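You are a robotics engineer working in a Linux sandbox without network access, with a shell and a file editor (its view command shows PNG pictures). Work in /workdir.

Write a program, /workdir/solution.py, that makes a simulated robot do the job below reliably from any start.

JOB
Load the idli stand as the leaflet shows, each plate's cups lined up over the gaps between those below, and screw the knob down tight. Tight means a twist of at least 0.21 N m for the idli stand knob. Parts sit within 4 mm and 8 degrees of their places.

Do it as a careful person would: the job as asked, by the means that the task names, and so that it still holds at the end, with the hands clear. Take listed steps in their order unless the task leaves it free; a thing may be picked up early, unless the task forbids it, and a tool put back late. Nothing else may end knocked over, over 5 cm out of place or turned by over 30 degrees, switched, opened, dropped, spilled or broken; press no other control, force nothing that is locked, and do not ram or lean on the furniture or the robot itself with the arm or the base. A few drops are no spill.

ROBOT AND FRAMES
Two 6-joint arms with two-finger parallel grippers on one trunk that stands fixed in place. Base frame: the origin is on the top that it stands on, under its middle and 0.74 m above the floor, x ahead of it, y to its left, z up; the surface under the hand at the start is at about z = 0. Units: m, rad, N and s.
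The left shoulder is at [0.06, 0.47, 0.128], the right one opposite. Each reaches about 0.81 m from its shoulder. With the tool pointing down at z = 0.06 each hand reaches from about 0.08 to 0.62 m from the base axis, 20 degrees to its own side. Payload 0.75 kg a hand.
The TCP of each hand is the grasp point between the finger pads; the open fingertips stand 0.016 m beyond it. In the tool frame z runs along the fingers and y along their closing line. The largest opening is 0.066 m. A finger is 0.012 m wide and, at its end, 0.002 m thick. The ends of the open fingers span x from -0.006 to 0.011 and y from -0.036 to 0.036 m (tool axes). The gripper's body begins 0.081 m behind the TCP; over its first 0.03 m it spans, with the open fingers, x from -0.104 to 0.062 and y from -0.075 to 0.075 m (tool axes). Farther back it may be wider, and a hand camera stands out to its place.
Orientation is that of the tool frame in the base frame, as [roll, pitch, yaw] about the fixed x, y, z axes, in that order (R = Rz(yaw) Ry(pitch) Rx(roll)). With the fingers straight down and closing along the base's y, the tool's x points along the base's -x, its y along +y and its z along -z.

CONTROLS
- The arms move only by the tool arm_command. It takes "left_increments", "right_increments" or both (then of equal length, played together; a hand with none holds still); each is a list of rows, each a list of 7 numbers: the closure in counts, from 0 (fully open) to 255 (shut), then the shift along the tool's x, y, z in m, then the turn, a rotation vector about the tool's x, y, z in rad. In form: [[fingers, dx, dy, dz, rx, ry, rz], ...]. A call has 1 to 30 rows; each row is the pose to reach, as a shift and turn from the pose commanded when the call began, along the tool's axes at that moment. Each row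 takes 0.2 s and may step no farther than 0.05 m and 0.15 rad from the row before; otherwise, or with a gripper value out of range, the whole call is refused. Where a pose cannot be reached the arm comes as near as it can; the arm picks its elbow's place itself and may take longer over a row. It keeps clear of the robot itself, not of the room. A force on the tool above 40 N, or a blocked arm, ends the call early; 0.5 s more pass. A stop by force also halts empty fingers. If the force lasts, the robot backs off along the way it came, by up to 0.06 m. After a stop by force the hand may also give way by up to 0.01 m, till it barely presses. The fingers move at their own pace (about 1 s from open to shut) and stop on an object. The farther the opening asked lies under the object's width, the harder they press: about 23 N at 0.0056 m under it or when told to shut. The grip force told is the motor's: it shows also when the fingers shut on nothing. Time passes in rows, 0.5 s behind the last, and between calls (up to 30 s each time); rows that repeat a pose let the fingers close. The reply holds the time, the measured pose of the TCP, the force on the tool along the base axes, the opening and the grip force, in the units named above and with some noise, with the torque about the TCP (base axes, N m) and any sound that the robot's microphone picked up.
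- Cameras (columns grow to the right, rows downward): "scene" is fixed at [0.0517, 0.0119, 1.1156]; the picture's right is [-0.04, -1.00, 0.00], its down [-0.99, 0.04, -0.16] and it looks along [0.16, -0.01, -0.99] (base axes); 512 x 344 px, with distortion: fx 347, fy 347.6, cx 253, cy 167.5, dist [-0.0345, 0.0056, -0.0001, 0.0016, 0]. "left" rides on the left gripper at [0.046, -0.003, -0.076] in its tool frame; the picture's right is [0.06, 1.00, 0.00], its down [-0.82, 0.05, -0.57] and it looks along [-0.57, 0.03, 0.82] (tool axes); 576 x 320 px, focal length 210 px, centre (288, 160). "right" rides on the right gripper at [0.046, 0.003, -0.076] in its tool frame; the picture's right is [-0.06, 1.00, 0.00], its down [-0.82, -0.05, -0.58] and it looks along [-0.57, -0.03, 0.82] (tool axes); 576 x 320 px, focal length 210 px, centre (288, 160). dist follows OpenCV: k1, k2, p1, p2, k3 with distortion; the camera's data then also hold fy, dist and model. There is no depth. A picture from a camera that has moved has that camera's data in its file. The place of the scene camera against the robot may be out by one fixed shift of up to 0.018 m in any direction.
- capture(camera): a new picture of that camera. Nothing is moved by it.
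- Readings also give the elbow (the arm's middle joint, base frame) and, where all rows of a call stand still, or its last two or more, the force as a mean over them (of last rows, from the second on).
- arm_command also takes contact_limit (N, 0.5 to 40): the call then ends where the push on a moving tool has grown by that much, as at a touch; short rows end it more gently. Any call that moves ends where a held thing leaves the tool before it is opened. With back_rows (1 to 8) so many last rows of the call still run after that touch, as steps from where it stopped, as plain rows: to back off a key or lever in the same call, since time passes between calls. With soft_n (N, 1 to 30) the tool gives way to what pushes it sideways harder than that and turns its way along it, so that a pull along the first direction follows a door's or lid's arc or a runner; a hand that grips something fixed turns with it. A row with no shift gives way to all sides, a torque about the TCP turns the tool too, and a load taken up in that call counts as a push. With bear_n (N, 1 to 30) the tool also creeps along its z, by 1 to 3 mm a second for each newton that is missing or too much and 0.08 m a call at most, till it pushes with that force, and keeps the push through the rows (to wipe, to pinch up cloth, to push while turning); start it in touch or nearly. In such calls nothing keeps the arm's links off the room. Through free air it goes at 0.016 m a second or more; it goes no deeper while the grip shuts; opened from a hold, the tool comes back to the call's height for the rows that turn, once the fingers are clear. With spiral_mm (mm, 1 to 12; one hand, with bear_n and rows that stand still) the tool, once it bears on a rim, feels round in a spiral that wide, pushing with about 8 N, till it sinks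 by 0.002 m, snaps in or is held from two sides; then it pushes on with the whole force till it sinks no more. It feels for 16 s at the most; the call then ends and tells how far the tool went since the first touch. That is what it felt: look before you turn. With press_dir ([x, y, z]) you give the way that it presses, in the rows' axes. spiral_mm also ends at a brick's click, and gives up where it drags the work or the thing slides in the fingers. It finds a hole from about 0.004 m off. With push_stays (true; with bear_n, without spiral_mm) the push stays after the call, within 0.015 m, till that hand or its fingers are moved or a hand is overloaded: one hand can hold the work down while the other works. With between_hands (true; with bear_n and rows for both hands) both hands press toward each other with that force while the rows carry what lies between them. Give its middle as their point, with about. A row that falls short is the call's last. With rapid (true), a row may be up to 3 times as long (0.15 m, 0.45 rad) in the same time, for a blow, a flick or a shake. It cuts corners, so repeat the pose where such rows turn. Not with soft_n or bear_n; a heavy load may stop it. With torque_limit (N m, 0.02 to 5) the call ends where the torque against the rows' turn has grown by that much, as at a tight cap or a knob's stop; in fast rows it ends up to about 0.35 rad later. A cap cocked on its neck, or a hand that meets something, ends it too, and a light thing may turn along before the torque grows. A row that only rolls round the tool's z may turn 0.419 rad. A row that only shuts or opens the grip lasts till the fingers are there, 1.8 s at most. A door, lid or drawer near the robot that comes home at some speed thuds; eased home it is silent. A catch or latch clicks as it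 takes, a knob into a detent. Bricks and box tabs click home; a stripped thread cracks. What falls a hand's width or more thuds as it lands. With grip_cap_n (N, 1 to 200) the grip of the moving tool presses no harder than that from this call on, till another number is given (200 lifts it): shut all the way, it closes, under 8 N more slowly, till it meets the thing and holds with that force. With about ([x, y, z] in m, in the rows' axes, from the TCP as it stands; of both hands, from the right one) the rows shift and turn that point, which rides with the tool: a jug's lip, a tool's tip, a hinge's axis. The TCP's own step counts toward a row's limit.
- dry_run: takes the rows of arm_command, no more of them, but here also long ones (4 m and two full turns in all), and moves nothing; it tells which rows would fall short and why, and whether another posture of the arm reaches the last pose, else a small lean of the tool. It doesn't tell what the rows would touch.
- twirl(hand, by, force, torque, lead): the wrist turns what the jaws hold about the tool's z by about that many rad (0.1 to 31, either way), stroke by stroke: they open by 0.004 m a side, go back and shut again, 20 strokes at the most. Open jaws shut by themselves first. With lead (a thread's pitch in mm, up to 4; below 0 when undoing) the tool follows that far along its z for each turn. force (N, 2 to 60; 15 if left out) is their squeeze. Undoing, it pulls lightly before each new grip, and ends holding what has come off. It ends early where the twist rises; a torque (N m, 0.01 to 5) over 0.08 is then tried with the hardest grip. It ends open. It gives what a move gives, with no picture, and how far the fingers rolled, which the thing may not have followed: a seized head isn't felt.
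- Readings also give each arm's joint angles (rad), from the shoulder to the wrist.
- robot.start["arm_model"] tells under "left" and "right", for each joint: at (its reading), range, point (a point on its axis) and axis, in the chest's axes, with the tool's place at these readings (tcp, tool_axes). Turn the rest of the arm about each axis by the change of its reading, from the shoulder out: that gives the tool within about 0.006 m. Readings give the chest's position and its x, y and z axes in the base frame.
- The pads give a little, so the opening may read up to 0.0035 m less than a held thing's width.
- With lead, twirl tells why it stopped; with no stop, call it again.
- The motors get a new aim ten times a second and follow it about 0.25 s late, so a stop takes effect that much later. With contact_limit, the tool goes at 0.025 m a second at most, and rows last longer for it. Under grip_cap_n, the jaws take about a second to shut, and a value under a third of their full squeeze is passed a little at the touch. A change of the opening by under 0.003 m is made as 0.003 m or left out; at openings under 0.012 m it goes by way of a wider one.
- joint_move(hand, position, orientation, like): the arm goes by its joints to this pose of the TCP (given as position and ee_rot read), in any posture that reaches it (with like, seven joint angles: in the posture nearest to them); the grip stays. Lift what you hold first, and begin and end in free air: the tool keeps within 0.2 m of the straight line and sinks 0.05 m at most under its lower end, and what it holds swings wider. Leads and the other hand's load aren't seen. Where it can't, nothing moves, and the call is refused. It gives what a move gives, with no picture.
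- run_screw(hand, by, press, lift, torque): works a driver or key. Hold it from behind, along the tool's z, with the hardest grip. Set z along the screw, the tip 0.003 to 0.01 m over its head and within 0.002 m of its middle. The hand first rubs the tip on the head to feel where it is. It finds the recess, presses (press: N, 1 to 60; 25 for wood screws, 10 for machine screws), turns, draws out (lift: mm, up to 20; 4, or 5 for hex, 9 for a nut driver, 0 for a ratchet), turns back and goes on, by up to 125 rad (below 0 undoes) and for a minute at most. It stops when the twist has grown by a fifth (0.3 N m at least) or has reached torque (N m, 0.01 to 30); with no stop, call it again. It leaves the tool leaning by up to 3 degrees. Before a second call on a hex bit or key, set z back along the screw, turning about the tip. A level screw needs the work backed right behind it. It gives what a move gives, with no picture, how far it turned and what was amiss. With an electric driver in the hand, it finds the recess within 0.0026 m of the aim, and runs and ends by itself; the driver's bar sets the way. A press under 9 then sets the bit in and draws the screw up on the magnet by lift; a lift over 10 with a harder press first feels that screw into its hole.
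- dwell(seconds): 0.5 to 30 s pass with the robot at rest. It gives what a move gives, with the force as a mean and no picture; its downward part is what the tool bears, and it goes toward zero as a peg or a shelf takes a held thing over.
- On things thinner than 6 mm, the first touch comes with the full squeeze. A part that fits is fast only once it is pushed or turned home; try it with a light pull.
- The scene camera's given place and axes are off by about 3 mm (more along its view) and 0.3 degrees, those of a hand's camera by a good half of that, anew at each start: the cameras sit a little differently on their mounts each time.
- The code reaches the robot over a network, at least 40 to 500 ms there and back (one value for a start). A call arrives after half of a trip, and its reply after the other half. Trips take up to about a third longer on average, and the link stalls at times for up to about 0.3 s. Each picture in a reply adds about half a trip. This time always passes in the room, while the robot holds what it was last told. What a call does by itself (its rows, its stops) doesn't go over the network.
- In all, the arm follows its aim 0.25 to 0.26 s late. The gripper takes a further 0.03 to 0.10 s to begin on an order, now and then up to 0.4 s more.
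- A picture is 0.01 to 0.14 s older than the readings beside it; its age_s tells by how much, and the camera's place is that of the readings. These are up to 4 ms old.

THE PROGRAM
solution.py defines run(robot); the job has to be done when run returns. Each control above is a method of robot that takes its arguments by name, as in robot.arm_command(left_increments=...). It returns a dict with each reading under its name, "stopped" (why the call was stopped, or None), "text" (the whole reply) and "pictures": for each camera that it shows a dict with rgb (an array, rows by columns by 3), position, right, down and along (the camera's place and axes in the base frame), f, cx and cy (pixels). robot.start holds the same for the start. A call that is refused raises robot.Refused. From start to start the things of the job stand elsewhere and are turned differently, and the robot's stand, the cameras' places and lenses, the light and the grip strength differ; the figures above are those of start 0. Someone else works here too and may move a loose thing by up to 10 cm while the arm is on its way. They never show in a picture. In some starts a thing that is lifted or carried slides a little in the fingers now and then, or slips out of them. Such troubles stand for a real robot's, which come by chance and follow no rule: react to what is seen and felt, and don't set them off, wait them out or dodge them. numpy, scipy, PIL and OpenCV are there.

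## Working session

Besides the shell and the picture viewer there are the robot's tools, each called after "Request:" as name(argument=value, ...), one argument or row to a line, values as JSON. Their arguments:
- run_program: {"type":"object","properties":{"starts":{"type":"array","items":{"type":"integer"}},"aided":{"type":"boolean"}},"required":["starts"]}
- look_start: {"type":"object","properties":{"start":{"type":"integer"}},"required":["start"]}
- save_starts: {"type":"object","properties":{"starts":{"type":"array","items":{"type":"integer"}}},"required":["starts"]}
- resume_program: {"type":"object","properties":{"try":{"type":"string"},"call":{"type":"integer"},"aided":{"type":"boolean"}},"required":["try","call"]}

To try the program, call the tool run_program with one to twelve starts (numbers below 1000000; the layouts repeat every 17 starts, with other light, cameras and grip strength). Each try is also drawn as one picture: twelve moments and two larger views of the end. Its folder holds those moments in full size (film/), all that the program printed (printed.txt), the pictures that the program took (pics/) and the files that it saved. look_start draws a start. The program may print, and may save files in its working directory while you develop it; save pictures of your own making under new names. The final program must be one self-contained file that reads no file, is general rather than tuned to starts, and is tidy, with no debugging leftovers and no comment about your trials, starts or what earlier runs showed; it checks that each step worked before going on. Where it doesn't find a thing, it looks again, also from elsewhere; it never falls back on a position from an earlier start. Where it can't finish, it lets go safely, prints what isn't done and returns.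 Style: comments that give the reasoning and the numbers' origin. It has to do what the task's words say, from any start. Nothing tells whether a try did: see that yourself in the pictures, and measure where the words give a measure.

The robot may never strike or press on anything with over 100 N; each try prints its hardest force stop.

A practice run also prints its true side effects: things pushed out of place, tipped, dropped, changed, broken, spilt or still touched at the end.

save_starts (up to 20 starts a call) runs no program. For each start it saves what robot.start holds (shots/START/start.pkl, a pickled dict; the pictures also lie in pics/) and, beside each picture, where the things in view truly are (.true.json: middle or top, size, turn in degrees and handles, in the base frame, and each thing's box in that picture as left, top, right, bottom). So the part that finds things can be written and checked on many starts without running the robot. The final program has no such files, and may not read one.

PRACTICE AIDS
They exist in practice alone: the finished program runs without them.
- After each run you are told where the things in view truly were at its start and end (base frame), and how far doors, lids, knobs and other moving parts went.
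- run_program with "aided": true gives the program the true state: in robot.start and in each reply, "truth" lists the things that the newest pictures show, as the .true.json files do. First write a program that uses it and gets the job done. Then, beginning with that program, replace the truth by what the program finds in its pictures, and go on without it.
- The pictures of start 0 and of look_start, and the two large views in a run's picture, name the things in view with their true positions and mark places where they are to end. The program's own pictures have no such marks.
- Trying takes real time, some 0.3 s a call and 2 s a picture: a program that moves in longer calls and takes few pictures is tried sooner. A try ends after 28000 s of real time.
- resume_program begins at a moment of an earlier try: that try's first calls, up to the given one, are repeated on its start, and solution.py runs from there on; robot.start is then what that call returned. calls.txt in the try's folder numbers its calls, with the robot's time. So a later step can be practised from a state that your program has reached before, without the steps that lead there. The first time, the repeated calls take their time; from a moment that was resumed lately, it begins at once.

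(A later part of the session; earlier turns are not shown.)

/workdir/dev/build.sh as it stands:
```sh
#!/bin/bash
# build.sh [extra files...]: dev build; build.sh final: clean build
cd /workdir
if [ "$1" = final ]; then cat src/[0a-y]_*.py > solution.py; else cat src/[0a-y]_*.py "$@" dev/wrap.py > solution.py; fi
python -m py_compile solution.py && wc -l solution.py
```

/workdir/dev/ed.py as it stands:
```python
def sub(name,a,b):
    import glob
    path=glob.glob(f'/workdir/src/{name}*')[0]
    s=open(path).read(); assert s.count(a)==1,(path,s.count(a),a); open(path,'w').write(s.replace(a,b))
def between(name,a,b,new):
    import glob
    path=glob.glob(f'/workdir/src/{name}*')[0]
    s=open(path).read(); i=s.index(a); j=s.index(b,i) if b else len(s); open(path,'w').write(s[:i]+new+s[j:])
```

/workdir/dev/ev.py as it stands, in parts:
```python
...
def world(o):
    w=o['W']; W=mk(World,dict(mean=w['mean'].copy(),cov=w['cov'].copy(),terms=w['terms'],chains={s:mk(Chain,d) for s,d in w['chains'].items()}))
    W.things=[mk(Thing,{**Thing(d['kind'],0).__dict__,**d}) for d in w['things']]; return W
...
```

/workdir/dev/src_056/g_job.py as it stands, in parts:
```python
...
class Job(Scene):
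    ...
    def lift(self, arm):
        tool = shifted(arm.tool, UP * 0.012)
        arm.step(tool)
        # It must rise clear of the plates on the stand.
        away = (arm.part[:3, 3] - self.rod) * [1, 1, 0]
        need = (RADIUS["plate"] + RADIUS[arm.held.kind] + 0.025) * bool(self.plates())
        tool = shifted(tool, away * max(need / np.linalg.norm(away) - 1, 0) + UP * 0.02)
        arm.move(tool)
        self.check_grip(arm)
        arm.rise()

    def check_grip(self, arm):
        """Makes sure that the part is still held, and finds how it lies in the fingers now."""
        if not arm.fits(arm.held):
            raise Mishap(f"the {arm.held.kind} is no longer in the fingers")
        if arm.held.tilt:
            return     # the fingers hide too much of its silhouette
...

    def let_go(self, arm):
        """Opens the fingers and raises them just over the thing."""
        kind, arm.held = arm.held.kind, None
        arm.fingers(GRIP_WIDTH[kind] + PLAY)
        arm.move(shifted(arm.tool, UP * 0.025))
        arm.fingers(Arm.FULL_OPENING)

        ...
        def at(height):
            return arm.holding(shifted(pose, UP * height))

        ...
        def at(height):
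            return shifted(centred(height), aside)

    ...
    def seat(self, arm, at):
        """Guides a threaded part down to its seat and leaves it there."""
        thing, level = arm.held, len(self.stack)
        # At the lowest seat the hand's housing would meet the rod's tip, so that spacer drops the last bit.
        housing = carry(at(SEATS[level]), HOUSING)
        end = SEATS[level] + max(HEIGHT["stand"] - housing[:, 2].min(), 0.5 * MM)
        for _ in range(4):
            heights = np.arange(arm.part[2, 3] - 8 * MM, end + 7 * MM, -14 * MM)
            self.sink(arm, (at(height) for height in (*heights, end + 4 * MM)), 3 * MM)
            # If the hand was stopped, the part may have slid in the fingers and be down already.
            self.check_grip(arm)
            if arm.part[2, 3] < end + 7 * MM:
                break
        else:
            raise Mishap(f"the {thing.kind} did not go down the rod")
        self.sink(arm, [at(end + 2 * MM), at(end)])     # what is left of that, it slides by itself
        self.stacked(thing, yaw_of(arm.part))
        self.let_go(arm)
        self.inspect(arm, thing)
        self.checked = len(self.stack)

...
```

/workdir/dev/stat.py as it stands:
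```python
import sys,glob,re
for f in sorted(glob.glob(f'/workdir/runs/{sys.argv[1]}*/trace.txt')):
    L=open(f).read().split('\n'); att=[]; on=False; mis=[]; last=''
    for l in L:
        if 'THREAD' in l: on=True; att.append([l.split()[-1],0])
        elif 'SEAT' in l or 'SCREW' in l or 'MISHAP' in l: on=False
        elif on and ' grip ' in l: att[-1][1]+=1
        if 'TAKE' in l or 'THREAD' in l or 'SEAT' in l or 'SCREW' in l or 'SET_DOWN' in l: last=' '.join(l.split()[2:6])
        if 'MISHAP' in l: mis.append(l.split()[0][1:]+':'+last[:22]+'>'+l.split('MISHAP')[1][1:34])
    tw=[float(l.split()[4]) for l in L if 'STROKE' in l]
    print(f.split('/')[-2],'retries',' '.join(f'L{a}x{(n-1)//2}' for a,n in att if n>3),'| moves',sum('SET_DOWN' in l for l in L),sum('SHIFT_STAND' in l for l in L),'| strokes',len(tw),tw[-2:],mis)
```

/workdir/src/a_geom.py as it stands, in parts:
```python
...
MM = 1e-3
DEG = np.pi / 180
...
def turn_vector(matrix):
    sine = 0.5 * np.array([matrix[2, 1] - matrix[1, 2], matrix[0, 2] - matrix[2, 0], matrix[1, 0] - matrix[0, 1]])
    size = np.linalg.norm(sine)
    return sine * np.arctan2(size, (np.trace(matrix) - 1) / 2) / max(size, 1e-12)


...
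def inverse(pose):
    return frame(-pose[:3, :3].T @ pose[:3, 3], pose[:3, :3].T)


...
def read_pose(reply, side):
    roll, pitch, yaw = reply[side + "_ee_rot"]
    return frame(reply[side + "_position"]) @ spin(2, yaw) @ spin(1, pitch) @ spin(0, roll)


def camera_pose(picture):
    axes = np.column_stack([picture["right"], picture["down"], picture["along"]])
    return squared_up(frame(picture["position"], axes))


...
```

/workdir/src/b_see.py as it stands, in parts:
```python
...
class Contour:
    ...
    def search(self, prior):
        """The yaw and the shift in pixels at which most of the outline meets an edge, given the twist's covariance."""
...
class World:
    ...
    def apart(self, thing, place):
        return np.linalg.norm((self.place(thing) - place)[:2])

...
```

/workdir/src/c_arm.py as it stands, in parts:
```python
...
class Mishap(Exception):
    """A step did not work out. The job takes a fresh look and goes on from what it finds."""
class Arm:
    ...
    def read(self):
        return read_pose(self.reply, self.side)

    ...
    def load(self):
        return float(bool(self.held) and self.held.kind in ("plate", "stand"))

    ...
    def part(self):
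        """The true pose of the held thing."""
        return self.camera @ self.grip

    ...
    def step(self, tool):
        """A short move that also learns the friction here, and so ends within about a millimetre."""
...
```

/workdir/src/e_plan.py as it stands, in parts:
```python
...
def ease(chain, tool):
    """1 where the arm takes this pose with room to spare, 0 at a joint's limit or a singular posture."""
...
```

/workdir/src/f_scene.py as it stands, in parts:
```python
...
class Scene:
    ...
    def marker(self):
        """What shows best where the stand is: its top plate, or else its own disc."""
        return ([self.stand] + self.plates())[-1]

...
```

```bash
cd /workdir && cat > /tmp/e59b.py <<'E'
exec(open('/workdir/dev/ed.py').read())
sub('g_job','''    def let_go(self, arm):''','''    def check_in_line(self, arm):
        """Checks the grip, and that the held part is over or on the rod: else it would go down beside it."""
        misses = self.marker.misses
        self.check_grip(arm)
        # Beside the rod, a spacer's axis is 13 mm from the rod's; the search takes it 5 mm off at most.
        if self.marker.misses > misses or self.world.apart(self.stand, arm.part[:3, 3]) > 10 * MM:
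            arm.held.mounted = False
            raise Mishap(f"the {arm.held.kind} and the rod are not seen in line")

    def let_go(self, arm):''')
sub('g_job','''            self.check_grip(arm)
            arm.step(at(over + 9 * MM))
            arm.step(at(over + 5 * MM))
            self.check_grip(arm)
''','''            self.check_grip(arm)
            # Each miss may swing the part between the pads, till the hand can no longer lean so as to hold it level.
            if ease(arm.chain, at(over)) <= 0:
                raise Mishap(f"the {kind} has slid too far in the fingers")
            arm.step(at(over + 9 * MM))
            arm.step(at(over + 5 * MM))
            self.check_in_line(arm)
''')
sub('g_job','''            # If the hand was stopped, the part may have slid in the fingers and be down already.
            self.check_grip(arm)
''','''            # If the hand was stopped, the part may have slid in the fingers and be down already.
            self.check_in_line(arm)
''')
E
python /tmp/e59b.py && dev/build.sh && awk 'length>120' src/*.py
```

```text
1933 solution.py
```

Request:
run_program(
  starts=[267,250,272,273,274,275,276,277,278,279,280,284],
  aided=true,
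)

```text
start 267: the program ran to its end; ended at 1177 s after 803 calls; force stops 0; side effects: none; picture: runs/059_start267/film.png
truly, at the start (base frame, m): idli stand middle [0.32, -0.059, 0.081], turned -89.0 degrees; plate spacer middle [0.15, -0.059, 0.009], turned -93.0 degrees; filled idli plate middle [0.382, 0.145, 0.014], turned -82.0 degrees; plate spacer middle [0.392, -0.424, 0.009], turned -46.0 degrees; filled idli plate middle [0.4, -0.245, 0.014], turned -104.0 degrees; plate spacer middle [0.268, -0.191, 0.009], turned -157.0 degrees; filled idli plate middle [0.207, 0.312, 0.014], turned -80.0 degrees; plate spacer middle [0.151, -0.117, 0.009], turned -168.0 degrees; filled idli plate middle [0.273, -0.426, 0.014], turned -91.0 degrees; locking collar middle [0.231, 0.099, 0.005], turned -111.0 degrees; idli stand knob middle [0.184, -0.003, 0.013], turned -83.0 degrees; idli stand leaflet middle [0.609, -0.06, 0.133], turned -90.0 degrees
truly, at the end (base frame, m): idli stand middle [0.319, -0.062, 0.081], turned -91.0 degrees; filled idli plate middle [0.319, -0.063, 0.062], turned -140.0 degrees; filled idli plate middle [0.319, -0.063, 0.03], turned 177.0 degrees; filled idli plate middle [0.319, -0.062, 0.126], turned 39.0 degrees; filled idli plate middle [0.319, -0.063, 0.094], turned 175.0 degrees; locking collar middle [0.319, -0.062, 0.144], turned -144.0 degrees; idli stand knob middle [0.319, -0.062, 0.162], turned 115.0 degrees
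Trying again: the stand is not where it was seen.
The stand is loaded and the knob is tight.
calls 803 t 1177.1 level 10 tight True

start 250: the program ran to its end; ended at 1176 s after 804 calls; force stops 0; side effects: none; picture: runs/059_start250/film.png
truly, at the start (base frame, m): idli stand middle [0.32, -0.059, 0.081], turned -89.0 degrees; plate spacer middle [0.15, -0.059, 0.009], turned -93.0 degrees; filled idli plate middle [0.382, 0.145, 0.014], turned -82.0 degrees; plate spacer middle [0.392, -0.424, 0.009], turned -46.0 degrees; filled idli plate middle [0.4, -0.245, 0.014], turned -104.0 degrees; plate spacer middle [0.268, -0.191, 0.009], turned -157.0 degrees; filled idli plate middle [0.207, 0.312, 0.014], turned -80.0 degrees; plate spacer middle [0.151, -0.117, 0.009], turned -168.0 degrees; filled idli plate middle [0.273, -0.426, 0.014], turned -91.0 degrees; locking collar middle [0.231, 0.099, 0.005], turned -111.0 degrees; idli stand knob middle [0.184, -0.003, 0.013], turned -83.0 degrees; idli stand leaflet middle [0.609, -0.06, 0.133], turned -90.0 degrees
truly, at the end (base frame, m): idli stand middle [0.313, -0.062, 0.081], turned -90.0 degrees; filled idli plate middle [0.312, -0.062, 0.062], turned -137.0 degrees; filled idli plate middle [0.312, -0.063, 0.03], turned 178.0 degrees; filled idli plate middle [0.313, -0.062, 0.126], turned 42.0 degrees; filled idli plate middle [0.312, -0.063, 0.094], turned 177.0 degrees; locking collar middle [0.312, -0.063, 0.144], turned -142.0 degrees; idli stand knob middle [0.313, -0.062, 0.162], turned -140.0 degrees
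Trying again: the left arm stopped: stopped in row 4 (left hand): the held thing left the tool; the commanded pose is now the measured one.
The stand is loaded and the knob is tight.
calls 804 t 1176.4 level 10 tight True

start 272: the program ran to its end; ended at 1487 s after 903 calls; force stops 0; side effects: none; picture: runs/059_start272/film.png
truly, at the start (base frame, m): idli stand middle [0.309, 0.042, 0.081], turned -92.0 degrees; plate spacer middle [0.467, 0.034, 0.009], turned 110.0 degrees; filled idli plate middle [0.359, 0.229, 0.014], turned -92.0 degrees; plate spacer middle [0.161, 0.188, 0.009], turned 74.0 degrees; filled idli plate middle [0.379, -0.136, 0.014], turned -8.0 degrees; plate spacer middle [0.237, 0.14, 0.009], turned 112.0 degrees; filled idli plate middle [0.363, 0.477, 0.014], turned -77.0 degrees; plate spacer middle [0.22, -0.12, 0.009], turned -22.0 degrees; filled idli plate middle [0.149, -0.296, 0.014], turned 160.0 degrees; locking collar middle [0.41, 0.097, 0.005], turned 117.0 degrees; idli stand knob middle [0.142, 0.049, 0.013], turned -66.0 degrees; idli stand leaflet middle [0.61, 0.047, 0.133], turned -91.0 degrees
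truly, at the end (base frame, m): idli stand middle [0.305, 0.05, 0.081], turned -92.0 degrees; filled idli plate middle [0.306, 0.049, 0.03], turned -2.0 degrees; filled idli plate middle [0.305, 0.049, 0.062], turned 44.0 degrees; filled idli plate middle [0.305, 0.05, 0.126], turned -137.0 degrees; filled idli plate middle [0.305, 0.05, 0.094], turned -2.0 degrees; locking collar middle [0.305, 0.05, 0.144], turned -172.0 degrees; idli stand knob middle [0.305, 0.05, 0.162], turned 82.0 degrees
Trying again: the spacer is not where it was seen.
Trying again: the right arm stopped: stopped in row 4 (right hand): the held thing left the tool; the commanded pose is now the measured one.
The stand is loaded and the knob is tight.
calls 903 t 1486.6 level 10 tight True

start 273: the program ran to its end; ended at 1067 s after 749 calls; force stops 0; side effects: none; picture: runs/059_start273/film.png
truly, at the start (base frame, m): idli stand middle [0.3, -0.008, 0.081], turned 86.0 degrees; plate spacer middle [0.083, 0.046, 0.009], turned 63.0 degrees; filled idli plate middle [0.4, 0.175, 0.014], turned -82.0 degrees; plate spacer middle [0.42, 0.051, 0.009], turned -44.0 degrees; filled idli plate middle [0.391, -0.19, 0.014], turned -95.0 degrees; plate spacer middle [0.184, 0.069, 0.009], turned 136.0 degrees; filled idli plate middle [0.329, 0.359, 0.014], turned -64.0 degrees; plate spacer middle [0.249, -0.183, 0.009], turned -116.0 degrees; filled idli plate middle [0.322, -0.392, 0.014], turned -92.0 degrees; locking collar middle [0.251, 0.168, 0.005], turned 126.0 degrees; idli stand knob middle [0.197, -0.009, 0.013], turned -118.0 degrees; idli stand leaflet middle [0.615, 0.086, 0.133], turned -91.0 degrees
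truly, at the end (base frame, m): idli stand middle [0.302, -0.032, 0.081], turned 83.0 degrees; filled idli plate middle [0.301, -0.032, 0.062], turned -48.0 degrees; filled idli plate middle [0.303, -0.032, 0.03], turned 177.0 degrees; filled idli plate middle [0.301, -0.033, 0.126], turned -49.0 degrees; filled idli plate middle [0.302, -0.031, 0.094], turned -3.0 degrees; locking collar middle [0.302, -0.033, 0.144], turned 152.0 degrees; idli stand knob middle [0.302, -0.032, 0.162], turned -48.0 degrees
The stand is loaded and the knob is tight.
calls 749 t 1067.3 level 10 tight True

start 274: the program ran to its end; ended at 1203 s after 821 calls; force stops 0; side effects: none; picture: runs/059_start274/film.png
truly, at the start (base frame, m): idli stand middle [0.31, -0.01, 0.081], turned -90.0 degrees; plate spacer middle [0.199, 0.023, 0.009], turned 95.0 degrees; filled idli plate middle [0.381, 0.185, 0.014], turned -105.0 degrees; plate spacer middle [0.265, -0.096, 0.009], turned 121.0 degrees; filled idli plate middle [0.37, -0.219, 0.014], turned -99.0 degrees; plate spacer middle [0.113, 0.024, 0.009], turned 18.0 degrees; filled idli plate middle [0.267, 0.433, 0.014], turned 161.0 degrees; plate spacer middle [0.208, -0.189, 0.009], turned 169.0 degrees; filled idli plate middle [0.292, -0.442, 0.014], turned 8.0 degrees; locking collar middle [0.221, 0.086, 0.005], turned 85.0 degrees; idli stand knob middle [0.174, -0.052, 0.013], turned -86.0 degrees; idli stand leaflet middle [0.609, -0.01, 0.133], turned -90.0 degrees
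truly, at the end (base frame, m): idli stand middle [0.312, 0.026, 0.081], turned -91.0 degrees; filled idli plate middle [0.312, 0.026, 0.03], turned 0.0 degrees; filled idli plate middle [0.312, 0.025, 0.062], turned -135.0 degrees; filled idli plate middle [0.312, 0.026, 0.094], turned 0.0 degrees; filled idli plate middle [0.312, 0.027, 0.126], turned 135.0 degrees; locking collar middle [0.312, 0.026, 0.144], turned 41.0 degrees; idli stand knob middle [0.312, 0.026, 0.162], turned -125.0 degrees
Trying again: the right arm stopped: stopped in row 4 (right hand): the held thing left the tool; the commanded pose is now the measured one.
The stand is loaded and the knob is tight.
calls 821 t 1203.3 level 10 tight True

start 275: the program ran to its end; ended at 1341 s after 881 calls; force stops 0; side effects: none; picture: runs/059_start275/film.png
truly, at the start (base frame, m): idli stand middle [0.26, -0.068, 0.081], turned -90.0 degrees; plate spacer middle [0.049, -0.078, 0.009], turned 60.0 degrees; filled idli plate middle [0.353, 0.103, 0.014], turned -93.0 degrees; plate spacer middle [0.081, -0.009, 0.009], turned 179.0 degrees; filled idli plate middle [0.349, -0.269, 0.014], turned -97.0 degrees; plate spacer middle [0.133, -0.021, 0.009], turned 76.0 degrees; filled idli plate middle [0.3, 0.324, 0.014], turned -58.0 degrees; plate spacer middle [0.093, -0.222, 0.009], turned 91.0 degrees; filled idli plate middle [0.271, -0.512, 0.014], turned -11.0 degrees; locking collar middle [0.108, -0.125, 0.005], turned 11.0 degrees; idli stand knob middle [0.214, -0.224, 0.013], turned -79.0 degrees; idli stand leaflet middle [0.568, -0.072, 0.133], turned -90.0 degrees
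truly, at the end (base frame, m): idli stand middle [0.259, -0.07, 0.081], turned -91.0 degrees; filled idli plate middle [0.259, -0.07, 0.03], turned 179.0 degrees; filled idli plate middle [0.259, -0.07, 0.062], turned -46.0 degrees; filled idli plate middle [0.259, -0.07, 0.094], turned 179.0 degrees; filled idli plate middle [0.259, -0.069, 0.126], turned 134.0 degrees; locking collar middle [0.259, -0.07, 0.144], turned 23.0 degrees; idli stand knob middle [0.259, -0.07, 0.162], turned 21.0 degrees
Trying again: the stand is not where it was seen.
Trying again: the stand is not where it was seen.
Trying again: the plate is not where it was seen.
Trying again: the stand is not where it was seen.
The stand is loaded and the knob is tight.
calls 881 t 1341.3 level 10 tight True

start 276: the program ran to its end; ended at 1018 s after 708 calls; force stops 0; side effects: none; picture: runs/059_start276/film.png
truly, at the start (base frame, m): idli stand middle [0.337, 0.048, 0.081], turned -83.0 degrees; plate spacer middle [0.279, 0.143, 0.009], turned -172.0 degrees; filled idli plate middle [0.409, 0.222, 0.014], turned -85.0 degrees; plate spacer middle [0.167, 0.067, 0.009], turned -154.0 degrees; filled idli plate middle [0.393, -0.159, 0.014], turned -96.0 degrees; plate spacer middle [0.209, -0.07, 0.009], turned -58.0 degrees; filled idli plate middle [0.334, 0.437, 0.014], turned 91.0 degrees; plate spacer middle [0.116, 0.014, 0.009], turned -19.0 degrees; filled idli plate middle [0.31, -0.397, 0.014], turned 100.0 degrees; locking collar middle [0.12, 0.109, 0.005], turned -17.0 degrees; idli stand knob middle [0.175, -0.011, 0.013], turned -71.0 degrees; idli stand leaflet middle [0.616, 0.034, 0.133], turned -91.0 degrees
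truly, at the end (base frame, m): idli stand middle [0.334, 0.05, 0.081], turned -87.0 degrees; filled idli plate middle [0.334, 0.049, 0.03], turned -5.0 degrees; filled idli plate middle [0.335, 0.05, 0.062], turned -140.0 degrees; filled idli plate middle [0.335, 0.049, 0.094], turned 85.0 degrees; filled idli plate middle [0.335, 0.05, 0.126], turned -140.0 degrees; locking collar middle [0.334, 0.05, 0.144], turned 44.0 degrees; idli stand knob middle [0.334, 0.05, 0.162], turned -62.0 degrees
The stand is loaded and the knob is tight.
calls 708 t 1018.4 level 10 tight True

start 277: the program ran to its end; ended at 1322 s after 878 calls; force stops 0; side effects: none; picture: runs/059_start277/film.png
truly, at the start (base frame, m): idli stand middle [0.248, 0.034, 0.081], turned -93.0 degrees; plate spacer middle [0.37, 0.045, 0.009], turned -161.0 degrees; filled idli plate middle [0.358, 0.27, 0.014], turned -98.0 degrees; plate spacer middle [0.144, 0.05, 0.009], turned -139.0 degrees; filled idli plate middle [0.34, -0.154, 0.014], turned -104.0 degrees; plate spacer middle [0.405, 0.12, 0.009], turned -44.0 degrees; filled idli plate middle [0.189, 0.308, 0.014], turned -95.0 degrees; plate spacer middle [0.109, -0.25, 0.009], turned 115.0 degrees; filled idli plate middle [0.234, -0.321, 0.014], turned -93.0 degrees; locking collar middle [0.122, 0.156, 0.005], turned -118.0 degrees; idli stand knob middle [0.141, -0.018, 0.013], turned -73.0 degrees; idli stand leaflet middle [0.568, 0.015, 0.133], turned -89.0 degrees
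truly, at the end (base frame, m): idli stand middle [0.247, 0.034, 0.081], turned -94.0 degrees; filled idli plate middle [0.247, 0.035, 0.062], turned -48.0 degrees; filled idli plate middle [0.246, 0.035, 0.03], turned -2.0 degrees; filled idli plate middle [0.247, 0.033, 0.094], turned -3.0 degrees; filled idli plate middle [0.247, 0.035, 0.126], turned 42.0 degrees; locking collar middle [0.246, 0.034, 0.144], turned -100.0 degrees; idli stand knob middle [0.247, 0.034, 0.162], turned -28.0 degrees
Trying again: the right arm stopped: stopped in row 7 (right hand): the held thing left the tool; the commanded pose is now the measured one.
Trying again: the left arm stopped: stopped in row 4 (left hand): the held thing left the tool; the commanded pose is now the measured one.
The stand is loaded and the knob is tight.
calls 878 t 1322.3 level 10 tight True

start 278: the program ran to its end; ended at 1509 s after 942 calls; force stops 0; side effects: none; picture: runs/059_start278/film.png
truly, at the start (base frame, m): idli stand middle [0.307, -0.005, 0.081], turned 171.0 degrees; plate spacer middle [0.466, 0.03, 0.009], turned -60.0 degrees; filled idli plate middle [0.411, 0.192, 0.014], turned -83.0 degrees; plate spacer middle [0.184, -0.21, 0.009], turned -168.0 degrees; filled idli plate middle [0.384, -0.192, 0.014], turned -105.0 degrees; plate spacer middle [0.171, 0.01, 0.009], turned -74.0 degrees; filled idli plate middle [0.332, 0.413, 0.014], turned 10.0 degrees; plate spacer middle [0.162, -0.254, 0.009], turned 143.0 degrees; filled idli plate middle [0.27, -0.437, 0.014], turned 116.0 degrees; locking collar middle [0.191, -0.094, 0.005], turned 34.0 degrees; idli stand knob middle [0.142, -0.04, 0.013], turned 97.0 degrees; idli stand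 leaflet middle [0.616, -0.022, 0.133], turned -90.0 degrees
truly, at the end (base frame, m): idli stand middle [0.297, -0.026, 0.081], turned 167.0 degrees; filled idli plate middle [0.297, -0.026, 0.062], turned -49.0 degrees; filled idli plate middle [0.297, -0.026, 0.03], turned -94.0 degrees; filled idli plate middle [0.298, -0.025, 0.126], turned -50.0 degrees; filled idli plate middle [0.297, -0.026, 0.094], turned -95.0 degrees; locking collar middle [0.297, -0.025, 0.144], turned -139.0 degrees; idli stand knob middle [0.297, -0.026, 0.162], turned 20.0 degrees
Trying again: the stand is not where it was seen.
Trying again: the stand is not where it was seen.
Trying again: the stand is not where it was seen.
The stand is loaded and the knob is tight.
calls 942 t 1509.0 level 10 tight True

start 279: the program ran to its end; ended at 1293 s after 903 calls; force stops 0; side effects: none; picture: runs/059_start279/film.png
truly, at the start (base frame, m): idli stand middle [0.323, -0.01, 0.081], turned -99.0 degrees; plate spacer middle [0.199, 0.067, 0.009], turned 143.0 degrees; filled idli plate middle [0.389, 0.173, 0.014], turned -84.0 degrees; plate spacer middle [0.081, -0.015, 0.009], turned 176.0 degrees; filled idli plate middle [0.4, -0.195, 0.014], turned -104.0 degrees; plate spacer middle [0.104, -0.063, 0.009], turned 119.0 degrees; filled idli plate middle [0.404, 0.402, 0.014], turned -171.0 degrees; plate spacer middle [0.234, -0.231, 0.009], turned 120.0 degrees; filled idli plate middle [0.341, -0.434, 0.014], turned 48.0 degrees; locking collar middle [0.453, -0.024, 0.005], turned -80.0 degrees; idli stand knob middle [0.157, -0.029, 0.013], turned -121.0 degrees; idli stand leaflet middle [0.615, -0.016, 0.133], turned -91.0 degrees
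truly, at the end (base frame, m): idli stand middle [0.301, -0.036, 0.081], turned -107.0 degrees; filled idli plate middle [0.3, -0.037, 0.062], turned -49.0 degrees; filled idli plate middle [0.301, -0.037, 0.03], turned -94.0 degrees; filled idli plate middle [0.301, -0.036, 0.126], turned 131.0 degrees; filled idli plate middle [0.301, -0.035, 0.094], turned 176.0 degrees; locking collar middle [0.301, -0.037, 0.144], turned 4.0 degrees; idli stand knob middle [0.301, -0.036, 0.162], turned 151.0 degrees
Trying again: the knob is not where it was seen.
The stand is loaded and the knob is tight.
calls 903 t 1292.5 level 10 tight True

start 280: the program ran to its end; ended at 1254 s after 826 calls; force stops 0; side effects: none; picture: runs/059_start280/film.png
truly, at the start (base frame, m): idli stand middle [0.335, -0.05, 0.081], turned -91.0 degrees; plate spacer middle [0.197, -0.165, 0.009], turned -97.0 degrees; filled idli plate middle [0.39, 0.15, 0.014], turned -80.0 degrees; plate spacer middle [0.455, -0.032, 0.009], turned -20.0 degrees; filled idli plate middle [0.396, -0.237, 0.014], turned -98.0 degrees; plate spacer middle [0.246, -0.143, 0.009], turned -159.0 degrees; filled idli plate middle [0.189, 0.305, 0.014], turned -87.0 degrees; plate spacer middle [0.212, -0.264, 0.009], turned -17.0 degrees; filled idli plate middle [0.267, -0.425, 0.014], turned -87.0 degrees; locking collar middle [0.11, -0.048, 0.005], turned -137.0 degrees; idli stand knob middle [0.22, -0.022, 0.013], turned -28.0 degrees; idli stand leaflet middle [0.609, -0.06, 0.133], turned -90.0 degrees
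truly, at the end (base frame, m): idli stand middle [0.334, -0.05, 0.081], turned -92.0 degrees; filled idli plate middle [0.333, -0.05, 0.062], turned -136.0 degrees; filled idli plate middle [0.333, -0.05, 0.03], turned 180.0 degrees; filled idli plate middle [0.333, -0.05, 0.126], turned 44.0 degrees; filled idli plate middle [0.334, -0.05, 0.094], turned 179.0 degrees; locking collar middle [0.333, -0.051, 0.144], turned 161.0 degrees; idli stand knob middle [0.333, -0.05, 0.162], turned -41.0 degrees
Trying again: the plate is not where it was seen.
Trying again: the right arm stopped: stopped in row 9 (right hand): the held thing left the tool; the commanded pose is now the measured one.
The stand is loaded and the knob is tight.
calls 826 t 1253.5 level 10 tight True

start 284: the program ran to its end; ended at 1079 s after 765 calls; force stops 0; side effects: none; picture: runs/059_start284/film.png
truly, at the start (base frame, m): idli stand middle [0.32, -0.059, 0.081], turned -89.0 degrees; plate spacer middle [0.15, -0.059, 0.009], turned -93.0 degrees; filled idli plate middle [0.382, 0.145, 0.014], turned -82.0 degrees; plate spacer middle [0.392, -0.424, 0.009], turned -46.0 degrees; filled idli plate middle [0.4, -0.245, 0.014], turned -104.0 degrees; plate spacer middle [0.268, -0.191, 0.009], turned -157.0 degrees; filled idli plate middle [0.207, 0.312, 0.014], turned -80.0 degrees; plate spacer middle [0.151, -0.117, 0.009], turned -168.0 degrees; filled idli plate middle [0.273, -0.426, 0.014], turned -91.0 degrees; locking collar middle [0.231, 0.099, 0.005], turned -111.0 degrees; idli stand knob middle [0.184, -0.003, 0.013], turned -83.0 degrees; idli stand leaflet middle [0.609, -0.06, 0.133], turned -90.0 degrees
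truly, at the end (base frame, m): idli stand middle [0.318, -0.06, 0.081], turned -89.0 degrees; filled idli plate middle [0.318, -0.059, 0.062], turned -46.0 degrees; filled idli plate middle [0.319, -0.06, 0.03], turned 180.0 degrees; filled idli plate middle [0.318, -0.059, 0.126], turned 44.0 degrees; filled idli plate middle [0.318, -0.06, 0.094], turned 179.0 degrees; locking collar middle [0.319, -0.06, 0.144], turned -142.0 degrees; idli stand knob middle [0.318, -0.06, 0.162], turned -173.0 degrees
Trying again: the plate is not where it was seen.
The stand is loaded and the knob is tight.
calls 765 t 1078.8 level 10 tight True
```

```bash
cd /workdir; python dev/stat.py 059; python dev/aim.py 059; for s in 267 275 278; do echo == $s; grep -n -B2 -A3 "MISHAP the stand" runs/059_start$s/trace.txt | cut -c1-260; done
```

```text
059_start250 retries  | moves 1 0 | strokes 9 [0.064, 0.273] ['428:TAKE 7 left plate>the left arm stopped: stopped in ']
059_start267 retries  | moves 2 0 | strokes 9 [0.067, 0.292] ['501:THREAD 9>the stand is not where it was see']
059_start272 retries L0x2 L7x2 | moves 1 0 | strokes 9 [0.038, 0.284] ['148:TAKE 2 left spacer>the spacer is not where it was se', '193:TAKE 2 right spacer>the right arm stopped: stopped in']
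059_start273 retries  | moves 1 1 | strokes 9 [0.045, 0.312] []
059_start274 retries  | moves 1 1 | strokes 9 [0.05, 0.308] ['392:TAKE 6 right spacer>the right arm stopped: stopped in']
059_start275 retries  | moves 1 0 | strokes 10 [0.229, 0.281] ['32:TAKE 0 right spacer>the stand is not where it was see', '63:TAKE 0 right spacer>the stand is not where it was see', '149:TAKE 1 left plate>the plate is not where it was see', '447:THREAD 6>the stand is not where it was see']
059_start276 retries  | moves 0 0 | strokes 9 [0.068, 0.263] []
059_start277 retries  | moves 2 0 | strokes 9 [0.047, 0.314] ['128:TAKE 1 right plate>the right arm stopped: stopped in', '315:TAKE 3 left plate>the left arm stopped: stopped in ']
059_start278 retries  | moves 4 1 | strokes 9 [0.058, 0.301] ['197:THREAD 2>the stand is not where it was see', '312:THREAD 3>the stand is not where it was see', '610:THREAD 8>the stand is not where it was see']
059_start279 retries L9x5 | moves 2 1 | strokes 9 [0.056, 0.297] ['90:TAKE 0 left knob>the knob is not where it was seen']
059_start280 retries  | moves 1 0 | strokes 9 [0.059, 0.265] ['118:TAKE 1 right plate>the plate is not where it was see', '166:TAKE 1 right plate>the right arm stopped: stopped in']
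059_start284 retries  | moves 1 0 | strokes 9 [0.053, 0.327] ['213:TAKE 3 left plate>the plate is not where it was see']
0 l 4 along/across/z median [-0.1 -0.3 -0.2] sd [0.6 0.4 0.6] first try 1.00
0 r 7 along/across/z median [-0.8 -0.1  0.4] sd [1.1 0.2 0.7] first try 1.00
1 l 4 along/across/z median [ 0.1 -0.5 -2.7] sd [0.6 0.6 0.3] first try 1.00
1 r 8 along/across/z median [ 0.  -0.1 -0.7] sd [0.5 0.5 1. ] first try 1.00
2 l 3 along/across/z median [-0.4 -0.3 -0.3] sd [0.3 0.1 0. ] first try 1.00
2 r 9 along/across/z median [-1.   0.1 -0.1] sd [0.7 0.4 0.7] first try 1.00
3 l 8 along/across/z median [-0.4 -0.6 -1.4] sd [0.8 0.4 0.7] first try 1.00
3 r 4 along/across/z median [-0.4 -0.5 -1.7] sd [0.4 0.3 0.6] first try 1.00
4 l 5 along/across/z median [ 0.1 -0.1 -0.4] sd [0.6 0.4 0.5] first try 1.00
4 r 7 along/across/z median [-0.4 -0.2 -0.1] sd [0.5 0.4 0.5] first try 1.00
5 l 4 along/across/z median [ 0.1  0.2 -1.3] sd [0.4 0.2 0.4] first try 1.00
5 r 8 along/across/z median [-0.4  0.1 -1. ] sd [0.4 0.5 0.6] first try 1.00
6 l 3 along/across/z median [ 0.2 -0.  -0.7] sd [0.6 0.5 0.1] first try 1.00
6 r 9 along/across/z median [-0.3 -0.1 -0.5] sd [0.7 0.4 0.5] first try 1.00
7 l 8 along/across/z median [-0.3  0.1 -0.9] sd [0.5 0.7 0.8] first try 0.88
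7 r 4 along/across/z median [-0.2 -0.3 -1.9] sd [0.5 0.4 0.4] first try 1.00
8 l 7 along/across/z median [ 0.1  0.  -0.4] sd [0.5 0.3 0.5] first try 1.00
8 r 5 along/across/z median [-0.2 -0.1  0.2] sd [0.7 0.4 0.3] first try 1.00
9 l 2 along/across/z median [ 0.2  0.2 -0.3] sd [0.1 0.4 0. ] first try 1.00
9 r 6 along/across/z median [-0.   0.4 -0.3] sd [0.5 0.6 1. ] first try 1.00
== 267
601-[500 735]  grip knob d [ 0.07 -0.17  0.02] [-0. -0. -0.] support 1.00 n 39 in tool [ 0.2   0.36 22.14] axis [-0. -0. -1.] w 31.5 tilt 0.5 <knob [0.254, -0.146] z0.189 y-128.0 t1>
602-[501 735]  watch l dtool [ 0.04 -0.21 -0.13] seen pl*86(6.0) missed 
603:[501 735] MISHAP the stand is not where it was seen
604-[501 735] RECOVER
605-[501 735] STATE plate* [327.5 -57.5 113.2] 43.6 | plate* [327.  -57.4  49. ] 43.9 | plate* [327.7 -57.8  81.1] 88.7 | plate* [327.1 -57.8  16.9] 89.7 | stand [327.5 -57.3   0. ] 0.2 | knob [149.5  29.8   0.1] 75.3 | collar* [327.3 -57.2 139.9] 60.3 | space
606-[501 735] TRUTH stand [0.319, -0.06] 0.0 y1.0 t0 | spacer [0.319, -0.06] 0.044 y26.0 t0 | plate [0.319, -0.06] 0.049 y44.0 t0 | spacer [0.319, -0.06] 0.108 y60.0 t0 | plate [0.319, -0.06] 0.017 y0.0 t0 | spacer [0.319, -0.06] 0.012 y43.0 t0 | plate [0.319,
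== 275
32-[31 78]  move r [137.7 -25.3 225. ] miss [ 0.29  1.26 -3.06] q [ 1.17  0.69  0.78  0.59  1.92 -1.88] 
33-[32 78]  watch l dtool [0.25 0.09 0.14] seen st94(6.4) missed 
34:[32 78] MISHAP the stand is not where it was seen
35-[32 78] RECOVER
36-[32 78] STATE plate [304.  318.6  -0. ] 31.9 | plate [356.9  96.8  -0. ] 86.6 | plate [ 269.7 -517.3   -0. ] 78.2 | plate [ 349.2 -274.5    0. ] 83.2 | stand [262.2 -73.1   0. ] 0.0 | knob [ 214.8 -228.     0. ] 0.0 | collar [ 109.4 -129.5    0. ] 0.0 | spa
37-[32 78] TRUTH stand [0.26, -0.068] 0.0 y0.0 t0 | spacer [0.049, -0.078] 0.0 y60.0 t0 | plate [0.353, 0.103] 0.0 y87.0 t0 | spacer [0.081, -0.009] 0.0 y89.0 t0 | plate [0.349, -0.269] 0.0 y83.0 t0 | spacer [0.133, -0.021] 0.0 y76.0 t0 | plate [0.3, 0.324] 0.
--
70-[62 147]  move r [136.79 -26.91 225.  ] miss [ 1.08  0.21 -0.8 ] q [ 1.17  0.29  1.37  0.58  1.23 -1.06] 
71-[63 147]  watch l dtool [0.04 0.05 0.07] seen st92(7.0) missed 
72:[63 147] MISHAP the stand is not where it was seen
73-[63 147] RECOVER
74-[63 147] STATE stand [262.2 -73.    0.1] 0.0 | plate [304.  318.8   0. ] 32.0 | plate [356.7  97.1  -0. ] 86.7 | plate [ 269.8 -517.3    0. ] 78.3 | plate [ 349.1 -274.6   -0. ] 83.1 | knob [ 214.8 -227.8    0. ] 0.0 | collar [ 109.4 -129.2    0. ] 0.0 | sp
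75-[63 147] TRUTH stand [0.26, -0.068] 0.0 y0.0 t0 | spacer [0.049, -0.078] 0.0 y60.0 t0 | plate [0.353, 0.103] 0.0 y87.0 t0 | spacer [0.081, -0.009] 0.0 y89.0 t0 | plate [0.349, -0.269] 0.0 y83.0 t0 | spacer [0.133, -0.021] 0.0 y76.0 t0 | plate [0.3, 0.324] 0
--
527-[446 747]  grip spacer d [ 0.48  0.16 -0.44] [-0.29  0.1  -0.  ] support 0.98 n 49 in tool [ 8.23 -0.02 18.53] axis [-0.52  0.   -0.85] w 16.7 tilt 0.1 <spacer [0.205, -0.165] z0.205 y130.0 t1>
528-[447 747]  watch l dtool [ 0.01 -0.16 -0.04] seen pl*89(7.2) missed 
529:[447 747] MISHAP the stand is not where it was seen
530-[447 747] RECOVER
531-[447 747] STATE stand [262.3 -72.8   0.2] 0.2 | spacer* [262.3 -72.7  11.9] 0.4 | plate* [262.3 -72.8  81.2] 1.6 | plate* [261.9 -73.3  16.9] 0.9 | plate [ 269.8 -517.6   -0. ] 78.3 | plate* [262.1 -72.9  48.5] 46.1 | knob [ 215.  -228.1    0. ] 0.0 | coll
532-[447 747] TRUTH stand [0.26, -0.068] 0.0 y0.0 t0 | spacer [0.259, -0.068] 0.076 y76.0 t0 | plate [0.259, -0.068] 0.017 y1.0 t0 | spacer [0.259, -0.068] 0.044 y1.0 t0 | plate [0.26, -0.068] 0.049 y46.0 t0 | spacer [0.259, -0.068] 0.012 y77.0 t0 | plate [0.2
== 278
233-[196 320]  grip spacer d [-0.23  0.15  0.15] [ 0.07  0.03 -0.  ] support 0.94 n 51 in tool [ 7.76 -0.71 18.1 ] axis [-0.53 -0.   -0.85] w 16.9 tilt 0.2 <spacer [0.241, 0.07] z0.205 y-78.0 t1>
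234-[197 320]  watch r dtool [ 0.09  0.17 -0.15] seen pl*90(7.4) missed 
235:[197 320] MISHAP the stand is not where it was seen
236-[197 320] RECOVER
237-[197 320] STATE plate [330.6 416.7  -0. ] 10.1 | plate [410.5 194.7   0. ] 7.4 | plate [ 272.2 -437.1   -0. ] 25.9 | plate* [295.2 -24.   16.8] 90.0 | stand [295.2 -23.9   0. ] 0.1 | knob [ 89.6 -89.4   0. ] 14.9 | collar [191.1 -93.4   0. ] 0.0 | spacer [
238-[197 320] TRUTH stand [0.296, -0.025] 0.0 y80.0 t0 | spacer [0.24, 0.07] 0.205 y12.0 t1 | plate [0.411, 0.192] 0.0 y7.0 t0 | spacer [0.184, -0.21] 0.0 y12.0 t0 | plate [0.295, -0.025] 0.017 y0.0 t0 | spacer [0.296, -0.025] 0.012 y1.0 t0 | plate [0.332, 0.4
--
371-[311 528]  grip plate d [ 0.01  0.13 -0.05] [ 0.08 -0.05  0.03] support 0.84 n 164 in tool [15.95 -0.03 29.97] axis [-0.53  0.   -0.85] w 19.1 tilt 0.2 <plate [0.255, 0.076] z0.189 y-45.0 t0>
372-[312 528]  watch r dtool [ 0.02  0.13 -0.11] seen pl*89(6.8) missed 
373:[312 528] MISHAP the stand is not where it was seen
374-[312 528] RECOVER
375-[312 528] STATE plate* [295.3 -23.9  17.1] 90.0 | stand [295.5 -23.6   0. ] 0.1 | spacer* [295.8 -23.8  11.8] 74.8 | plate [410.2 194.4   0. ] 7.3 | plate [330.1 416.8  -0. ] 10.2 | plate [ 271.9 -437.5   -0. ] 25.8 | knob [ 88.7 -88.9   0. ] 0.0 | collar 
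376-[312 528] TRUTH stand [0.296, -0.025] 0.0 y80.0 t0 | spacer [0.301, 0.269] 0.0 y71.0 t0 | plate [0.255, 0.077] 0.188 y45.0 t0 | spacer [0.295, -0.025] 0.044 y88.0 t0 | plate [0.295, -0.025] 0.017 y0.0 t0 | spacer [0.296, -0.025] 0.012 y1.0 t0 | plate [0.33
--
731-[609 1017]  grip collar d [ 0.7   0.39 -0.48] [ 0.48 -0.22  0.  ] support 0.91 n 74 in tool [ 8.11 -0.05 17.9 ] axis [-0.52 -0.   -0.85] w 26.8 tilt 1.1 <collar [0.24, -0.118] z0.209 y64.0 t1>
732-[610 1017]  watch l dtool [-0.07 -0.18 -0.18] seen pl*92(6.1) missed 
733:[610 1017] MISHAP the stand is not where it was seen
734-[610 1017] RECOVER
735-[610 1017] STATE plate* [296.3 -22.8  17.2] 0.2 | stand [296.5 -22.6   0.1] 0.4 | spacer* [296.8 -22.7  11.8] 75.0 | spacer* [296.3 -22.4  44. ] 75.4 | plate* [296.3 -22.6  49.1] 45.5 | plate* [296.4 -22.9 113.5] 45.0 | plate* [296.  -23.3  81.3] 89.9 | kn
736-[610 1017] TRUTH stand [0.296, -0.025] 0.0 y80.0 t0 | spacer [0.296, -0.026] 0.108 y10.0 t0 | plate [0.295, -0.025] 0.049 y45.0 t0 | spacer [0.295, -0.025] 0.044 y88.0 t0 | plate [0.295, -0.025] 0.017 y0.0 t0 | spacer [0.296, -0.025] 0.012 y1.0 t0 | plate 
```

```bash
cd /workdir && python - <<'E'
import glob,re,numpy as np
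for pat in ('052','058','059'):
    for f in sorted(glob.glob(f'runs/{pat}_*/trace.txt')):
        out=[]
        for l in open(f):
            if ' watch ' in l:
                m=re.search(r'watch (.) .*seen (.*?) ?missed ?(.*)',l); g=re.search(r'\((.*?)\)',m.group(2))
                out.append(m.group(1)+(g.group(1) if g else '0' if m.group(2) else 'X' if m.group(3).strip() else '-'))
        print(f.split('/')[1],' '.join(out))
E
```

```text
052_start240 l0 r0.8 r0 l1.0 l0.8 r1.4 r1.0 r1.0 r1.4 l1.2 l0.9 l0 l0 l0 l0 r0 r0 r0.8 l0.8 l1.2 r0 r0 l1.0 l1.0 r1.1 r1.0 l0 l0.8 l0
052_start241 r0 r0 l- l- r0 r0 l2.3 l2.2 l1.6 l1.6 l0.8 l0.8 r1.1 r1.0 r0.7 l2.3 l1.4 l1.4 l1.7 l1.1 l1.2 l0.7 l0.8
052_start242 r- r- r- r- r- r- r1.2 r1.1 l2.0 l2.0 l0.7 l0.7 r0 r0.9 r0.8 r1.0 l1.6 l2.0 l0.9 l1.1 r1.3 r0.9
052_start243 r0.9 r0.9 r0.8 r1.1 r0.9 r1.0 r0.9 r0.8 r0 l0 l0 r2.1 r1.6 r2.2 r2.3 l2.0 l1.8 r2.3 r0 r1.6 l1.3 l1.4 l1.0 l1.1 r0.7 r0.8 r1.3 r1.3 r1.7 r1.7
052_start244 l0 l1.4 l1.1 r0.7 r0 r1.2 r1.2 l0.9 l1.5 r2.5 r2.7 r2.5 r2.8 l0.8 l1.4 l1.4 l1.3 l1.0 l1.0 r1.0 r2.2 l1.1 l0 l0.8 l0.9 l0.9 l0.8
052_start245 l0.8 l0.9 l1.3 r0 r0 l0 l0 l0 l0 l1.5 l1.4 r0 r0 l0.9 l0.8 l1.1 l1.0 l0.8 l0 r0 r0.8 r1.0 r1.1 l0.8 l0
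052_start246 r1.1 r0.8 l- l- r1.1 r1.4 l- l- l0.7 l0 r0 r0 l0 l0 l0.9 l0.7 r0 r0 r0 r0 l0 l0 l0 l0
052_start247 l0 r- r- r- r- r- r- l1.1 l1.0 l1.2 l1.3 l1.4 r1.2 r1.1 r0.9 r1.0 r1.4 l1.4 r0.8 r1.1 r1.0 r0.7 l1.1 l1.3 r1.3 r1.0 l0.9 l0.7
058_start250 r0 r0 l- l- l- l- l0 r0 r0 r0 r0 l1.2 l0 l0 l0 l0 l0 r1.6 r1.2 r0 r0.9 l0 l0.8
058_start264 l0.8 r- r- r- r- r- r- l0.7 l1.0 l1.1 l0 r0.9 r0 r0 r0 l0.9 l0.8 r0 r0 r0 r-
058_start266 l- l- l- l- l- l- r1.1 r1.1 r1.1 r1.1 l2.5 l2.1 l2.1 l2.0 l1.9 l2.3 l2.3 r0 r0 l1.1 l2.0 l1.8 l1.9
058_start267 r0 r0 l- l- l- l- l0.8 l0 r0.8 r0 r0 r0.8 l0.8 l0 l0 l0 r0 r0 r0 r0 l1.1 l0.7
058_start269 r0 r0 r0.9 r0 r0 r0 r0 r0 r0 r0 r0 r0 r0 r0 r0.8 r0 r0 l1.2 l1.3 r0 r0 l0 l0 l0 l0 r0.7 r0 r0 r0 r0 r0
059_start250 r1.2 r3.1 l2.1 l3.4 l2.1 l1.7 l1.6 l1.7 r3.9 r4.6 r3.6 r3.0 l3.4 l3.4 l2.5 l2.3 r2.7 r2.6 r3.0 r2.4 r2.1 l1.6 l2.7
059_start267 r1.9 r3.9 l2.0 l2.4 l1.0 l1.1 l1.6 l1.8 r3.9 r4.7 r3.1 r3.1 l2.9 l3.4 l2.2 l1.8 r3.9 r4.3 r3.8 r3.2 l3.9 l6.0 l4.4 r2.6 l2.5 l2.9
059_start272 r2.0 r3.5 r3.3 r3.5 r3.1 l4.5 r1.4 l1.9 r3.0 r3.2 l1.6 l3.5 l3.6 l3.2 l2.8 l2.6 r1.0 r2.4 l3.3 l3.6 l3.7 l3.6 r5.2 r5.3 r3.9 r3.6 r3.2 r3.2
059_start273 l2.6 l2.0 l2.1 r2.1 r3.8 l3.1 l3.3 l1.8 l1.4 r3.9 r4.8 l1.5 l2.0 l1.3 l1.3 r2.3 r3.9 r2.8 r2.3 r2.1 r2.0 l2.6 l3.1
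059_start274 l3.2 r2.0 r2.3 l2.0 l3.5 r2.9 r3.3 l1.7 l3.6 l3.0 l2.7 l2.8 l3.1 r4.5 r3.8 l1.6 l4.5 l4.0 l3.8 l3.7 r1.8 r3.2 r2.0 r1.6
059_start275 l6.4 l7.0 r1.8 r2.6 r1.9 r1.2 r1.2 r3.3 r3.3 l2.7 l3.0 l4.3 l4.2 r2.7 r3.9 l3.3 l7.2 l3.6 l3.4 l3.5 l3.3 l3.6 l3.5 l3.7 l3.7
059_start276 r2.1 r3.7 r1.9 r1.3 r1.9 r1.7 l3.5 l4.3 l3.2 l3.0 r3.7 r3.6 r1.8 r1.3 l4.1 l3.5 r2.4 r3.3 r1.7 r1.4
059_start277 r2.5 r3.7 r3.4 r3.0 l3.8 r4.0 r4.6 l3.5 l4.1 r5.3 r6.0 r5.5 r3.6 r4.0 r4.0 r2.9 r3.1 r2.7 l1.0 l2.6 l2.4 l2.0 l2.3 l2.2 r3.5 r5.4
059_start278 l3.6 l2.8 l2.8 l3.0 l3.1 l3.2 l3.0 r5.6 r7.4 l2.5 l1.9 r5.6 r6.8 r4.0 r4.5 l1.3 l2.1 l1.9 l2.0 r3.1 r5.9 r4.8 r4.5 l1.9 l6.1 l2.9 l2.7 l3.3 l3.4
059_start279 l3.2 l4.8 l5.4 r0 r1.6 r2.4 l2.0 l3.0 l1.6 l1.0 l0 l0 r3.1 r3.6 l0.9 l2.1 l1.2 l0 l0 l0 r2.4 r2.7 l1.7 l2.7 l2.1 l1.6
059_start280 r3.1 r4.9 l2.2 l2.5 l1.7 l2.4 l3.0 l1.9 l1.0 l1.0 r4.2 r5.0 l1.5 l3.1 l1.9 l1.2 l1.1 l1.1 r3.7 r4.0 l1.9 l2.3 l1.7 l1.9
059_start284 r1.8 r3.3 l2.3 l4.0 l2.9 l2.6 l2.3 l2.2 r4.3 r2.6 r3.0 r0.8 r0 l2.9 l3.1 l2.1 l1.8 r3.1 r3.0 r2.0 r1.8 l1.5 l3.0
```

```bash
cd /workdir && cat > /tmp/creep.py <<'E'
import pickle,glob,sys,numpy as np
exec(open('/workdir/src/a_geom.py').read())
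np.set_printoptions(precision=2,suppress=True,linewidth=200)
for run in sys.argv[1:]:
    R=pickle.load(open(f'/workdir/runs/{run}/rec.pkl','rb')); st=R[0][2]
    mount={s:inverse(read_pose(st,s))@camera_pose(st['pictures'][s]) for s in('left','right')}
    last={s:st for s in mount}; anyr=st; out=[]; prev=None
    for n,(name,kw,o) in enumerate(R):
        if isinstance(o,str) or n==0: continue
        if name=='capture':
            s=kw['camera']; cam=camera_pose(o['pictures'][s])
            if prev!=s:
                d=inverse(read_pose(last[s],s))@read_pose(anyr,s)
                e=cam@inverse(read_pose(last[s],s)@mount[s])
                out.append((n,s[0],d[:3,3]*1e3,turn_vector(d[:3,:3])/DEG,(cam-read_pose(last[s],s)@mount[s])[:3,3]*1e3,turn_vector(e[:3,:3])/DEG))
        else:
            s=kw.get('hand') or [k for k in kw if k.endswith('increments')][0].split('_')[0]
            last[s]=o; anyr=o; prev=s
    print(run)
    for x in out[:14]: print(*x)
E
python /tmp/creep.py 059_start275 059_start278
```

```text
059_start275
32 l [ 2.38 -1.61  0.47] [ 0.11  0.24 -0.1 ] [-0.69 -0.   -0.35] [0.38 0.05 0.17]
63 l [ 2.15 -1.61  0.69] [0.12 0.34 0.08] [-0.37 -0.21 -0.6 ] [0.39 0.06 0.03]
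95 r [ 1.15 -0.01  0.44] [-0.11  0.11  0.01] [-0.86 -1.5  -0.67] [-0.16  0.05 -0.03]
111 r [1.83 0.49 0.16] [-0.04  0.11  0.12] [-1.76 -2.4  -0.27] [-0.18  0.01 -0.08]
146 r [ 2.44  0.69 -0.52] [0.06 0.   0.  ] [-2.36 -2.8   0.13] [-0.12 -0.16 -0.07]
183 r [0.87 0.53 0.11] [0.   0.06 0.  ] [-1.44 -1.26 -0.29] [-0.13 -0.01 -0.06]
200 r [ 1.69  0.96 -0.49] [ 0.11 -0.    0.  ] [-2.04 -1.96  0.11] [-0.12 -0.1  -0.06]
236 r [ 2.05  1.37 -1.22] [ 0.22 -0.11 -0.06] [-3.14 -2.26  0.71] [-0.07 -0.26 -0.01]
253 r [ 2.16  1.43 -1.34] [ 0.22 -0.11 -0.06] [-3.24 -2.36  0.81] [-0.05 -0.3   0.  ]
286 l [ 0.85 -0.46  0.53] [0.17 0.17 0.01] [ 0.53 -1.03 -0.28] [0.31 0.04 0.04]
305 l [ 1.39 -1.03  0.26] [ 0.05  0.18 -0.1 ] [-0.17 -0.33  0.12] [ 0.32 -0.01  0.06]
335 l [ 1.73 -1.23 -0.17] [-0.    0.11  0.01] [-0.47 -0.03  0.42] [ 0.3  -0.09  0.06]
352 l [ 1.72 -1.22 -0.27] [-0.    0.11  0.01] [-0.57 -0.03  0.42] [ 0.29 -0.12  0.05]
384 r [-0.25 -0.02 -2.09] [ 0.22 -0.28 -0.07] [-0.86 -0.91  1.42] [ 0.06 -0.35 -0.  ]
059_start278
31 l [ 2.54 -1.42  0.92] [ 0.1   0.23 -0.11] [-0.37 -0.46 -0.72] [0.26 0.11 0.12]
53 l [ 2.53 -1.81  0.31] [-0.02  0.11 -0.11] [-0.87 -0.16 -0.42] [ 0.22 -0.01  0.11]
70 l [ 2.62 -1.88  0.09] [-0.13  0.12 -0.11] [-0.97 -0.26 -0.12] [ 0.18 -0.08  0.08]
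83 l [ 2.72 -1.96 -0.03] [-0.12  0.11 -0.06] [-1.07 -0.26 -0.02] [ 0.17 -0.1   0.06]
99 l [ 2.72 -1.96 -0.03] [-0.12  0.11 -0.06] [-1.07 -0.16 -0.02] [ 0.16 -0.12  0.05]
133 l [ 2.73 -2.05 -0.13] [-0.12  0.   -0.06] [-1.07 -0.16  0.08] [ 0.16 -0.14  0.03]
149 l [ 2.73 -2.05 -0.13] [-0.12  0.   -0.06] [-1.07 -0.16  0.08] [ 0.16 -0.14  0.01]
181 r [0.93 0.66 0.8 ] [-0.22  0.23  0.11] [-1.57 -0.75 -0.87] [-0.22  0.2  -0.03]
197 r [2.2  1.65 1.27] [-0.22  0.35  0.11] [-2.67 -1.75 -0.87] [-0.28  0.24 -0.07]
240 l [ 2.44 -1.22  0.52] [ 0.12  0.17 -0.06] [-0.23 -0.41 -0.55] [0.26 0.09 0.09]
258 l [ 2.65 -1.57  0.08] [-0.01  0.11 -0.06] [-0.63 -0.11 -0.25] [ 0.22 -0.02  0.08]
296 r [1.51 0.87 1.14] [-0.11  0.29  0.05] [-1.7  -1.35 -0.89] [-0.28  0.15 -0.04]
312 r [2.26 1.63 0.94] [-0.1   0.29  0.11] [-2.6  -1.85 -0.79] [-0.31  0.14  0.02]
356 r [0.83 0.78 0.61] [-0.16  0.17  0.11] [-1.47 -0.84 -0.37] [-0.21  0.15 -0.  ]
```

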